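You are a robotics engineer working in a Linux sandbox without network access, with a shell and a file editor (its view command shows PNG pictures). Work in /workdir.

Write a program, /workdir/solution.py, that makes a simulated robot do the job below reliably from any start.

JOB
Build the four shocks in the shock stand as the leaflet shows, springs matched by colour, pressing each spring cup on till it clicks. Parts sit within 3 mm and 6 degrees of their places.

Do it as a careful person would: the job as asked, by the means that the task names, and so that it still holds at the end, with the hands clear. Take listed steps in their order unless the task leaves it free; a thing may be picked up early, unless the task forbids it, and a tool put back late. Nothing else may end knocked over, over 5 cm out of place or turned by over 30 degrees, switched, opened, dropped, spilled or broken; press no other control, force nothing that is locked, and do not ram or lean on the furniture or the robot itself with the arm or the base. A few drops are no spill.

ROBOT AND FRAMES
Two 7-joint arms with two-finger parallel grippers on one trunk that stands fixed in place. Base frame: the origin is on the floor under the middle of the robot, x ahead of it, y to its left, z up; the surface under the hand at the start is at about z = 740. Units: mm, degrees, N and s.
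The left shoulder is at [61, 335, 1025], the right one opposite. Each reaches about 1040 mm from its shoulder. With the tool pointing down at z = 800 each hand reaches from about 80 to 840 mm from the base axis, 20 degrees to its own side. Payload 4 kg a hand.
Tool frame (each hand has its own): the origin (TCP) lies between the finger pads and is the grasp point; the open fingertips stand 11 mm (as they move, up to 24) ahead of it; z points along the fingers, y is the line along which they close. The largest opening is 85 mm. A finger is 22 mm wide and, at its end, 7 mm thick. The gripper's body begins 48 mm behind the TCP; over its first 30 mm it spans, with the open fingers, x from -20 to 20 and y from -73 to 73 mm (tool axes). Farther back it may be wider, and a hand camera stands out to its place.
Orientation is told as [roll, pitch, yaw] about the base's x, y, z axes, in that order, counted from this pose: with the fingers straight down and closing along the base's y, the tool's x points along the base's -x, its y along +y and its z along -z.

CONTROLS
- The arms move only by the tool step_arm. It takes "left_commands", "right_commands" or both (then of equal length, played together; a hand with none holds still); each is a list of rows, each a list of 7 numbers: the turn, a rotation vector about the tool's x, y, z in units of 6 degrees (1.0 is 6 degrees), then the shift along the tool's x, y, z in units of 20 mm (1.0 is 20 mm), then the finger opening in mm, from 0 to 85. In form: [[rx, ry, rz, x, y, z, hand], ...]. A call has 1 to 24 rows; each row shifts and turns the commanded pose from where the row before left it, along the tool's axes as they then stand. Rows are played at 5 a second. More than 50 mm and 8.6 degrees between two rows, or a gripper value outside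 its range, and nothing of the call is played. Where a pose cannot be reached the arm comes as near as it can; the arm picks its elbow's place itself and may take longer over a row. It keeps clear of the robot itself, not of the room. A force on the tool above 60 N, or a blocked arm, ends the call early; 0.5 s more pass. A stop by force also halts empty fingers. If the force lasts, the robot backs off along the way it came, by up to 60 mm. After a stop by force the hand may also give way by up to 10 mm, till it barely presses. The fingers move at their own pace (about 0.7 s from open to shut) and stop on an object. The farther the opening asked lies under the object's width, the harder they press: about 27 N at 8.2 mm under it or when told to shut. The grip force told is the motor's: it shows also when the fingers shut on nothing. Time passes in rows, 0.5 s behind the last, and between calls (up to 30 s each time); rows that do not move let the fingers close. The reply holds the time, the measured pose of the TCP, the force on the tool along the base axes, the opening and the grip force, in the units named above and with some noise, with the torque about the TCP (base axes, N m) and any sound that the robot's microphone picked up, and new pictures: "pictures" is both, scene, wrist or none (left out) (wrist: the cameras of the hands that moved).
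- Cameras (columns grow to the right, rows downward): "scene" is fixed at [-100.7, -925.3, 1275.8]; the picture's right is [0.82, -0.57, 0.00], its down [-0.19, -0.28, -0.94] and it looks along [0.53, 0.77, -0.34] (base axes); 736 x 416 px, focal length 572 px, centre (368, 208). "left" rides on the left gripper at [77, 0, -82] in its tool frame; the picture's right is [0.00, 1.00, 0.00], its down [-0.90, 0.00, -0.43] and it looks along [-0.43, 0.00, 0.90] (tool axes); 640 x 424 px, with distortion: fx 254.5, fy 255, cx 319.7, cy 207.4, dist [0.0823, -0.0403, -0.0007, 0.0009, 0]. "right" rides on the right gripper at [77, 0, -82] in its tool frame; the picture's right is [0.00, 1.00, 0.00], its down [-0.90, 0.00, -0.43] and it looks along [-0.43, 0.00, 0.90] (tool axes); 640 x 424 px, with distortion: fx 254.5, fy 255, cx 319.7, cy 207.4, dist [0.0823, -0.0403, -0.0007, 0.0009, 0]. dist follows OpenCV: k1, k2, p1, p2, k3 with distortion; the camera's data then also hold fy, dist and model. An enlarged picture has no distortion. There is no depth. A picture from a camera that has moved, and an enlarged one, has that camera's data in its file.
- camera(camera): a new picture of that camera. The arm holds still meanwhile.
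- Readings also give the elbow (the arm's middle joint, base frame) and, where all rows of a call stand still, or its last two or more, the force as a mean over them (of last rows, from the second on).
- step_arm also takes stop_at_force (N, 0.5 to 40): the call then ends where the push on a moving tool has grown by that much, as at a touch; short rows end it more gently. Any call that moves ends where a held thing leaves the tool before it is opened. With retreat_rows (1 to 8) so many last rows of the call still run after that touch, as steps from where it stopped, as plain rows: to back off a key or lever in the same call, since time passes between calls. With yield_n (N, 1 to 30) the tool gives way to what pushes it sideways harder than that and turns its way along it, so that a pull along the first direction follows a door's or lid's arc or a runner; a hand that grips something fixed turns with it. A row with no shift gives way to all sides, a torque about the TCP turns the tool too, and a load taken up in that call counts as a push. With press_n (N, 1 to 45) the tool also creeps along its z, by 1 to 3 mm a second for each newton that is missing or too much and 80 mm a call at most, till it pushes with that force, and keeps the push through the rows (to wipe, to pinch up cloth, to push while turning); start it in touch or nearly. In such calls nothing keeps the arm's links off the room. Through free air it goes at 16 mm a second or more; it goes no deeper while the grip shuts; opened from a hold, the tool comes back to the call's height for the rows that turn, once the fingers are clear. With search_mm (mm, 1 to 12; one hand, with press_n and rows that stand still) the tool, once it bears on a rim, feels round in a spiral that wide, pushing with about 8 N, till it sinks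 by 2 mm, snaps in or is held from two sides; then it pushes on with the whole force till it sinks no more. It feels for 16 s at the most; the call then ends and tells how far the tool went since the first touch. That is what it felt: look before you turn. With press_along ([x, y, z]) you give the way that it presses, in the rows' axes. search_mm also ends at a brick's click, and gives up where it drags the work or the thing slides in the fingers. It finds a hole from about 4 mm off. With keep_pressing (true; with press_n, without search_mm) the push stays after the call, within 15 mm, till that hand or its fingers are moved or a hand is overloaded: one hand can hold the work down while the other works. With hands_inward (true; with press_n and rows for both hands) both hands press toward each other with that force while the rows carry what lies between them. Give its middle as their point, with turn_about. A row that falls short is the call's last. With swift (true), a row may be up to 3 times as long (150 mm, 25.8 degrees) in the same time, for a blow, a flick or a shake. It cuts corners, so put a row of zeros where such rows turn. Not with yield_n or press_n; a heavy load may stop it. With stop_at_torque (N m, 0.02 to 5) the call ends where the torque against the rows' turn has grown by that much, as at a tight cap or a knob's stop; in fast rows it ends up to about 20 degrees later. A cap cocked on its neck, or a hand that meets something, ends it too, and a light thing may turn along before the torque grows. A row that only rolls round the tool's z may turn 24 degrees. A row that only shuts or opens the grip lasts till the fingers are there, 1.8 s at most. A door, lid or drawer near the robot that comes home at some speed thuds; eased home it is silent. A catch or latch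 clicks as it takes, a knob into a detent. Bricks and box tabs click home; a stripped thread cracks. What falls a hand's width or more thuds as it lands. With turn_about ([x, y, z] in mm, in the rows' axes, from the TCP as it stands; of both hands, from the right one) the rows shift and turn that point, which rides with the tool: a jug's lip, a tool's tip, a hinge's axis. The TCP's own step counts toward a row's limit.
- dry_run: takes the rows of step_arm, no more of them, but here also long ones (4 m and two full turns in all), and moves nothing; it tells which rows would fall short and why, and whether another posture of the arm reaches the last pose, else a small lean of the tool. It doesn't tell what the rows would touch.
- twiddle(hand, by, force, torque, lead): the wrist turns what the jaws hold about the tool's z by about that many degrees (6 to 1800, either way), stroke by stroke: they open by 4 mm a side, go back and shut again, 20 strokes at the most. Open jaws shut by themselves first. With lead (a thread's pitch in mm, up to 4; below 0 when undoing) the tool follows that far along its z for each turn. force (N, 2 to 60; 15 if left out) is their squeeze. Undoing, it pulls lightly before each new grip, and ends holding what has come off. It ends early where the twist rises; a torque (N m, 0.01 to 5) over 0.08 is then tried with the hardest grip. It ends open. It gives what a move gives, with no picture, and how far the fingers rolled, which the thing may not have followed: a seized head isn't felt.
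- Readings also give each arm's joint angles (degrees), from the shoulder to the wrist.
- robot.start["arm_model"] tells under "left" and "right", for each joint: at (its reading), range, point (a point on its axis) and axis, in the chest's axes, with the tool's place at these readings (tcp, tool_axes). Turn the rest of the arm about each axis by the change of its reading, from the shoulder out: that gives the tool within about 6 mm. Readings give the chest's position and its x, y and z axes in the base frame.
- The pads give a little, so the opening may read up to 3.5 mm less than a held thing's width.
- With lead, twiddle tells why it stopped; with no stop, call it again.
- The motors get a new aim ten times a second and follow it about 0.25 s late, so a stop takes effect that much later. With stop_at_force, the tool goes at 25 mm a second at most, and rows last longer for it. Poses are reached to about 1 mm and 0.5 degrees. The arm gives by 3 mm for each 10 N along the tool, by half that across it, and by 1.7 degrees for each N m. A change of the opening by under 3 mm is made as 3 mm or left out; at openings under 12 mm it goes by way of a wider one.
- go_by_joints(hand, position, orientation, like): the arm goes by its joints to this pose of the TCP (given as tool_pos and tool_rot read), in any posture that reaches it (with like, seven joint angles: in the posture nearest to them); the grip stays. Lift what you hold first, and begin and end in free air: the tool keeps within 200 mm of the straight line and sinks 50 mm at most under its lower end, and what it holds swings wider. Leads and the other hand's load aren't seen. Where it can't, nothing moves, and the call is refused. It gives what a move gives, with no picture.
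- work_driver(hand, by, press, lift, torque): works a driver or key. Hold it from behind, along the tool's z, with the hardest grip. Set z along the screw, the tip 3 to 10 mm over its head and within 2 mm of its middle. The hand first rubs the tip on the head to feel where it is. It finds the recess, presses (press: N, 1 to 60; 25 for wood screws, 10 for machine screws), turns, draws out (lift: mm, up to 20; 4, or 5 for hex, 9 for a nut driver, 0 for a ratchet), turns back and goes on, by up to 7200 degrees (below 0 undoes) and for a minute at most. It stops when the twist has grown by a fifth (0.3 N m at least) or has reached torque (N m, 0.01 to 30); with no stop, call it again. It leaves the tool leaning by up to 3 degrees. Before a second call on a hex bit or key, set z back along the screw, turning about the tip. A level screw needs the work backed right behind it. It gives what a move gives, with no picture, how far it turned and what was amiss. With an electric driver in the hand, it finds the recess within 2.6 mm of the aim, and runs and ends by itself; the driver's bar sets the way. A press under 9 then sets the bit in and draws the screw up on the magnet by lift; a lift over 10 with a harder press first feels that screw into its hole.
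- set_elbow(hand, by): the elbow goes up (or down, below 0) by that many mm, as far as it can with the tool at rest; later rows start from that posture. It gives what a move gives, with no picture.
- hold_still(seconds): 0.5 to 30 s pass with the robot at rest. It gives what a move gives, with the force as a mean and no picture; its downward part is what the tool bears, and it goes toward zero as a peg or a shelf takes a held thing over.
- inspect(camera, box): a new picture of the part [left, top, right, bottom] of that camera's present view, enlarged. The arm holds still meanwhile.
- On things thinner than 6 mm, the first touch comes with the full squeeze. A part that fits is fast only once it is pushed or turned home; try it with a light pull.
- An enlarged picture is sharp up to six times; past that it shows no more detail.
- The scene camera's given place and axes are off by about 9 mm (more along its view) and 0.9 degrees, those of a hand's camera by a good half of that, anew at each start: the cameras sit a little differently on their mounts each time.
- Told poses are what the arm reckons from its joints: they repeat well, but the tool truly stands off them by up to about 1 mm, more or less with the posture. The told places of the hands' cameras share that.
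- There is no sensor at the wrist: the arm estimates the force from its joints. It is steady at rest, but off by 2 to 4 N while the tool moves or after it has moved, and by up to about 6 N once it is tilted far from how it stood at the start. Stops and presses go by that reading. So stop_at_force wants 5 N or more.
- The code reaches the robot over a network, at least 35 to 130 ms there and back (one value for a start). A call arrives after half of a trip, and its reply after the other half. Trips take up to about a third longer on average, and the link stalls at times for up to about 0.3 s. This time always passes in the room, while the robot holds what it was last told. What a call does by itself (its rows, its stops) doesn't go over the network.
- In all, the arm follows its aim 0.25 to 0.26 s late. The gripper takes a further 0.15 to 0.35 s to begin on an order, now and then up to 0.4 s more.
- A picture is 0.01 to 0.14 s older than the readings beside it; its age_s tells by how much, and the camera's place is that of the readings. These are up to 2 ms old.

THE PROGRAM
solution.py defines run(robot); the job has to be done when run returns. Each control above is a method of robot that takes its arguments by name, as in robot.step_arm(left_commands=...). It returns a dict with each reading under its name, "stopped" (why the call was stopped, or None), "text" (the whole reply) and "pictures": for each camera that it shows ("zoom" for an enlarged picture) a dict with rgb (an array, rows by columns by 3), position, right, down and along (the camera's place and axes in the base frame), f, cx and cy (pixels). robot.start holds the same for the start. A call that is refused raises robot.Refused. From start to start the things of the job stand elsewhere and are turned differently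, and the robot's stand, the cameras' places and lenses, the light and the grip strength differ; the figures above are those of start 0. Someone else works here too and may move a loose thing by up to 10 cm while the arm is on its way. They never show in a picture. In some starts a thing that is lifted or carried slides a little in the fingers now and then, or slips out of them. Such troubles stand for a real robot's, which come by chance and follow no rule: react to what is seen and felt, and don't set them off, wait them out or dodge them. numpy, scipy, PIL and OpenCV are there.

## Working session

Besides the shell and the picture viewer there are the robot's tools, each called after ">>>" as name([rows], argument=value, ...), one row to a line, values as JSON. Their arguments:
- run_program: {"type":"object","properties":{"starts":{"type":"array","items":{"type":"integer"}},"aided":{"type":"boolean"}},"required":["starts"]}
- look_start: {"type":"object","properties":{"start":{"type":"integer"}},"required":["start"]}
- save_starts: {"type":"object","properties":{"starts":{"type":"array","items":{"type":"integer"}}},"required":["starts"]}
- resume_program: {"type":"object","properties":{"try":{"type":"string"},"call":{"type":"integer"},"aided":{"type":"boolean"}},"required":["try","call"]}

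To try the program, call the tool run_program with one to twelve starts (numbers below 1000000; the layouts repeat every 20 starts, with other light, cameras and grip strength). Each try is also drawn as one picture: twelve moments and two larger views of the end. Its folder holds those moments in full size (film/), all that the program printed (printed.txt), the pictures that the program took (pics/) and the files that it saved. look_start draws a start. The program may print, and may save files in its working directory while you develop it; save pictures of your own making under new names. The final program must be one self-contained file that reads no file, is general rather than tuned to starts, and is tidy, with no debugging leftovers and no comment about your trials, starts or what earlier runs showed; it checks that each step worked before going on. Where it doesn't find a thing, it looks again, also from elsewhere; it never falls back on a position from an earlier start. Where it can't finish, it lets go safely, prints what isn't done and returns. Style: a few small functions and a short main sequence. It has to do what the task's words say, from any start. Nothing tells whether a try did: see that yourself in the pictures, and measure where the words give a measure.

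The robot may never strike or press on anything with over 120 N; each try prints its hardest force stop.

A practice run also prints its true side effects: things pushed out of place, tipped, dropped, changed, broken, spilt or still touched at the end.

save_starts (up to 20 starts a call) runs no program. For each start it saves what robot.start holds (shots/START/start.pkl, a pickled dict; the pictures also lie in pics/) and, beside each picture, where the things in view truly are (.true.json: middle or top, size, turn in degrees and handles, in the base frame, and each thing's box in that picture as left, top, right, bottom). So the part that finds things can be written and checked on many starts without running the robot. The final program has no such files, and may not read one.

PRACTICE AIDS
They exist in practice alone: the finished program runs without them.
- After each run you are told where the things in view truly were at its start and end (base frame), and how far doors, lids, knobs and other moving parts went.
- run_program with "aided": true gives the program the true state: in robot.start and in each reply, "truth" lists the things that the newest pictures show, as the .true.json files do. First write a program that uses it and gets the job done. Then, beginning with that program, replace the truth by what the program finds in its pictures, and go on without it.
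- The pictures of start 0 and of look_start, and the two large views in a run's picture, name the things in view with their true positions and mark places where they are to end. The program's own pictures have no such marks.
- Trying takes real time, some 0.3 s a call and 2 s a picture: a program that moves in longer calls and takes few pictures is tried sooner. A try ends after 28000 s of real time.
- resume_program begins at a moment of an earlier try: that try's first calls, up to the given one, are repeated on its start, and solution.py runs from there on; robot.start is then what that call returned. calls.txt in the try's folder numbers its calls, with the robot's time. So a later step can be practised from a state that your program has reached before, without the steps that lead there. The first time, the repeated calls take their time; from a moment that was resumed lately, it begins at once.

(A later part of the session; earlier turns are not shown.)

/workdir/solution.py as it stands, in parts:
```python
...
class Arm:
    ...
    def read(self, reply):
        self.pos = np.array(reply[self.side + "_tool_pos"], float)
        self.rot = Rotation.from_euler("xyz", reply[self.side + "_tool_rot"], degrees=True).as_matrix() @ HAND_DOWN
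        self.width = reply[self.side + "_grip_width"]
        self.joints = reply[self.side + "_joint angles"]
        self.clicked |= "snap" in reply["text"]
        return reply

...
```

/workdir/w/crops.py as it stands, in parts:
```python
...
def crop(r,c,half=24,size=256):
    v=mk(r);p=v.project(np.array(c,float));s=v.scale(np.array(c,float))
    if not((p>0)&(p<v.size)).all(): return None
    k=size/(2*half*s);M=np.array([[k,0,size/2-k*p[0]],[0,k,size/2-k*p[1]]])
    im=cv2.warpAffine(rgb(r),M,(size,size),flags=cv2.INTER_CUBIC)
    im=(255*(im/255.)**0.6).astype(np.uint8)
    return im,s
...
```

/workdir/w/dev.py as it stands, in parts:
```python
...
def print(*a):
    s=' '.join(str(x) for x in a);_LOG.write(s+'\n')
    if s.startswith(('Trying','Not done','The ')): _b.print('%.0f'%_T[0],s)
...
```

```bash
cd /workdir; cmp solution.py w/clean_035.py && cmp solution.py runs/035_start310/solution.py && echo same-as-tested; python3 - <<'E'
import numpy as np
D={289:((430,26,151),[(450,16,-27),(411,37,-26),(372,58,-28),(489,-5,-28)],[(411,38),(489,-5),(450,16),(372,57)]),
291:((381,-6,17),[(319,-26,17),(402,0,19),(444,14,20),(360,-13,18)],[(445,14),(360,-12),(319,-25),(401,0)]),
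292:((445,127,170),[(467,124,-12),(424,132,-11),(381,139,-10),(511,116,-11)],[(381,139),(467,125),(510,116),(424,132)]),
293:((426,-2,55),[(414,-19,54),(439,16,54),(465,53,55),(389,-55,55)],[(465,53),(413,-19),(389,-55),(440,15)]),
294:((579,-66,-38),[(527,-24,-38),(597,-79,-38),(632,-106,-37),(561,-53,-39)],[(632,-107),(561,-53),(526,-24),(597,-79)]),
295:((537,133,-82),[(534,154,98),(546,67,-82),(540,111,98),(529,198,98)],[(545,66),(528,198),(534,153),(541,112)]),
296:((510,78,-18),[(448,100,-18),(531,72,-18),(573,57,163),(489,86,-18)],[(573,57),(448,100),(490,86),(531,72)]),
297:((458,95,-103),[(473,159,76),(453,74,-104),(442,31,-103),(463,116,77)],[(442,31),(463,116),(474,160),(453,74)]),
298:((525,16,149),[(581,-18,-31),(507,26,-30),(470,50,-31),(544,5,-31)],[(469,50),(581,-18),(543,5),(507,26)]),
299:((456,47,-41),[(406,91,-40),(472,33,-41),(505,3,-40),(440,62,-42)],[(505,2),(407,91),(440,62),(473,33)]),
305:((552,-85,22),[(491,-110,21),(613,-60,24),(573,-77,22),(531,-92,22)],[(573,-76),(531,-92),(491,-110),(613,-60)]),
310:((528,-12,53),[(489,-65,53),(541,5,54),(568,40,55),(515,-30,57)],[(540,5),(489,-65),(516,-30),(568,40)])}
for k,(s,sh,sp) in D.items():
    u=np.array([np.cos(np.radians(s[2])),np.sin(np.radians(s[2]))]);seat=lambda xs:[s[:2]+x*u for x in xs]
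    B,O=seat((-66,-22)),seat((22,66));off=lambda p,S:min(np.linalg.norm(np.array(p[:2])-q) for q in S)
    print(k,'shock %.1f'%max(off(p,S) for p,S in zip(sh,(B,O,O,B))),'spring %.1f'%max(off(p,S) for p,S in zip(sp,(O,B,B,O))),'eye',max(abs((p[2]-s[2]+90)%180-90) for p in sh))
from PIL import Image, ImageDraw
import glob
ds=sorted(glob.glob('runs/035_*'))
o=Image.new('RGB',(4*330,3*330))
for i,d in enumerate(ds):
    f=sorted(glob.glob(d+'/film/*.png'))[-1];im=Image.open(f).convert('RGB');w,h=im.size
    c=im.crop((int(w*.27),int(h*.25),int(w*.27)+int(h*.62),int(h*.87))).resize((330,330),Image.LANCZOS)
    ImageDraw.Draw(c).text((5,5),d[-3:],fill=(255,0,0));o.paste(c,((i%4)*330,(i//4)*330))
o.save('w/a.png')
E
for s in 293 298; do grep -nE "left the tool|thud" runs/035_start$s/calls.txt | cut -c1-200; done; head -3 runs/035_start293/calls.txt | cut -c1-200; for d in runs/035_*; do grep -c snap $d/calls.txt; done | tr '\n' ' '
```

```text
same-as-tested
289 shock 1.6 spring 1.6 eye 3
291 shock 1.3 spring 1.2 eye 3
292 shock 1.4 spring 1.9 eye 2
293 shock 1.5 spring 1.7 eye 1
294 shock 1.4 spring 1.7 eye 1
295 shock 1.2 spring 2.0 eye 0
296 shock 1.8 spring 1.8 eye 1
297 shock 1.2 spring 1.3 eye 1
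298 shock 1.6 spring 1.6 eye 1
299 shock 1.1 spring 1.9 eye 1
305 shock 1.4 spring 1.4 eye 2
310 shock 0.8 spring 1.4 eye 4
1 2.9 s step_arm
2 5.6 s step_arm
3 8.0 s step_arm
0 0 0 0 0 0 0 0 0 0 0 0 
```

View /workdir/w/a.png

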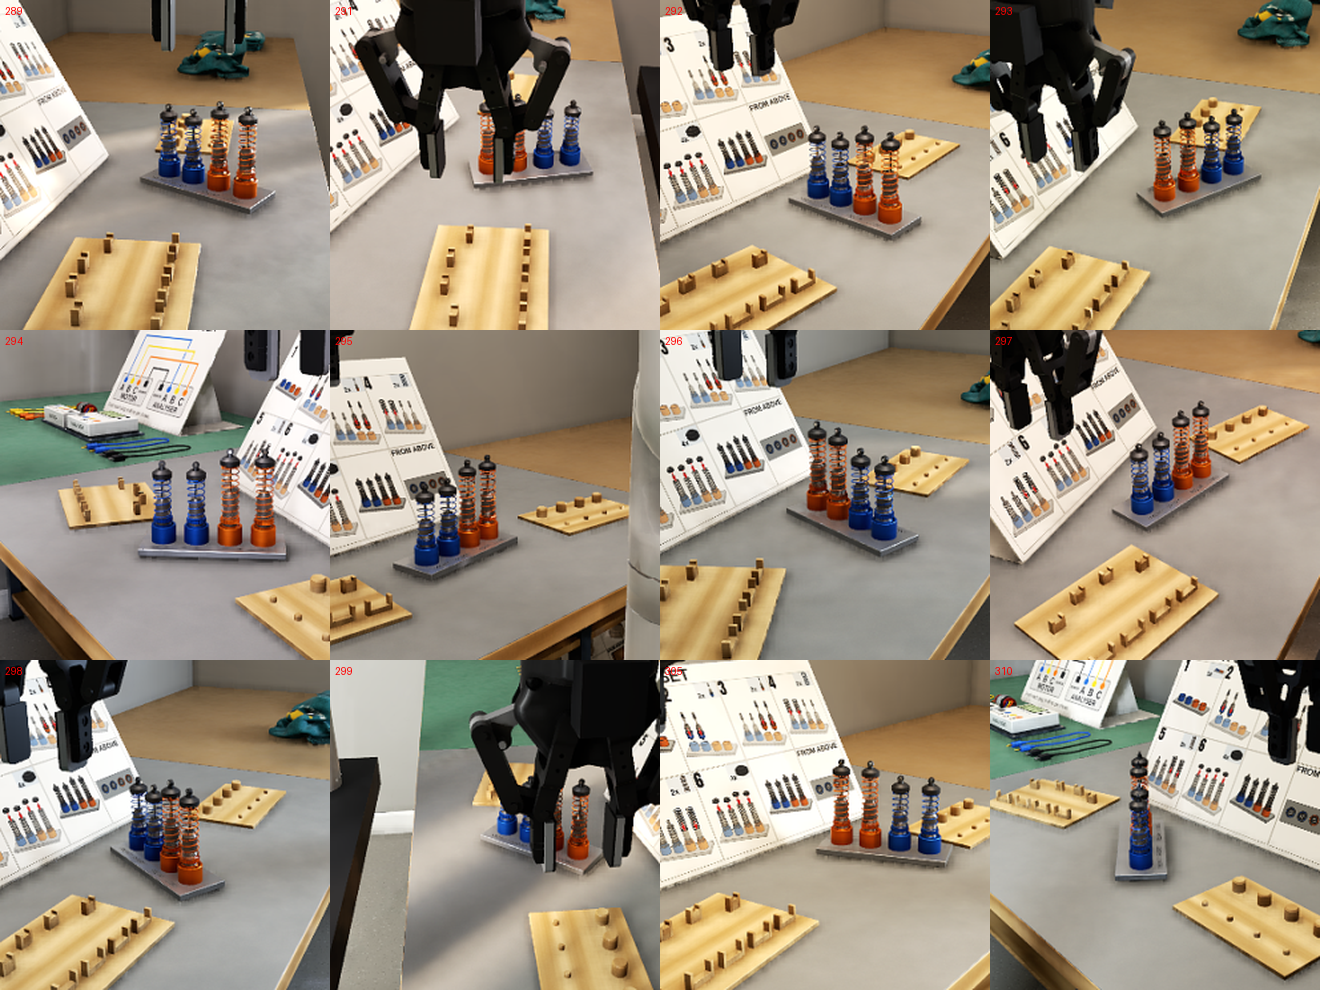

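```bash
cd /workdir && cmp solution.py w/clean_035.py && echo identical && python3 -c "import ast;ast.parse(open('solution.py').read());print('parses')" && wc -l solution.py && grep -nE "truth|open\(|pickle|imwrite|np\.load|np\.save" solution.py || true
```

```text
identical
parses
1211 solution.py
```

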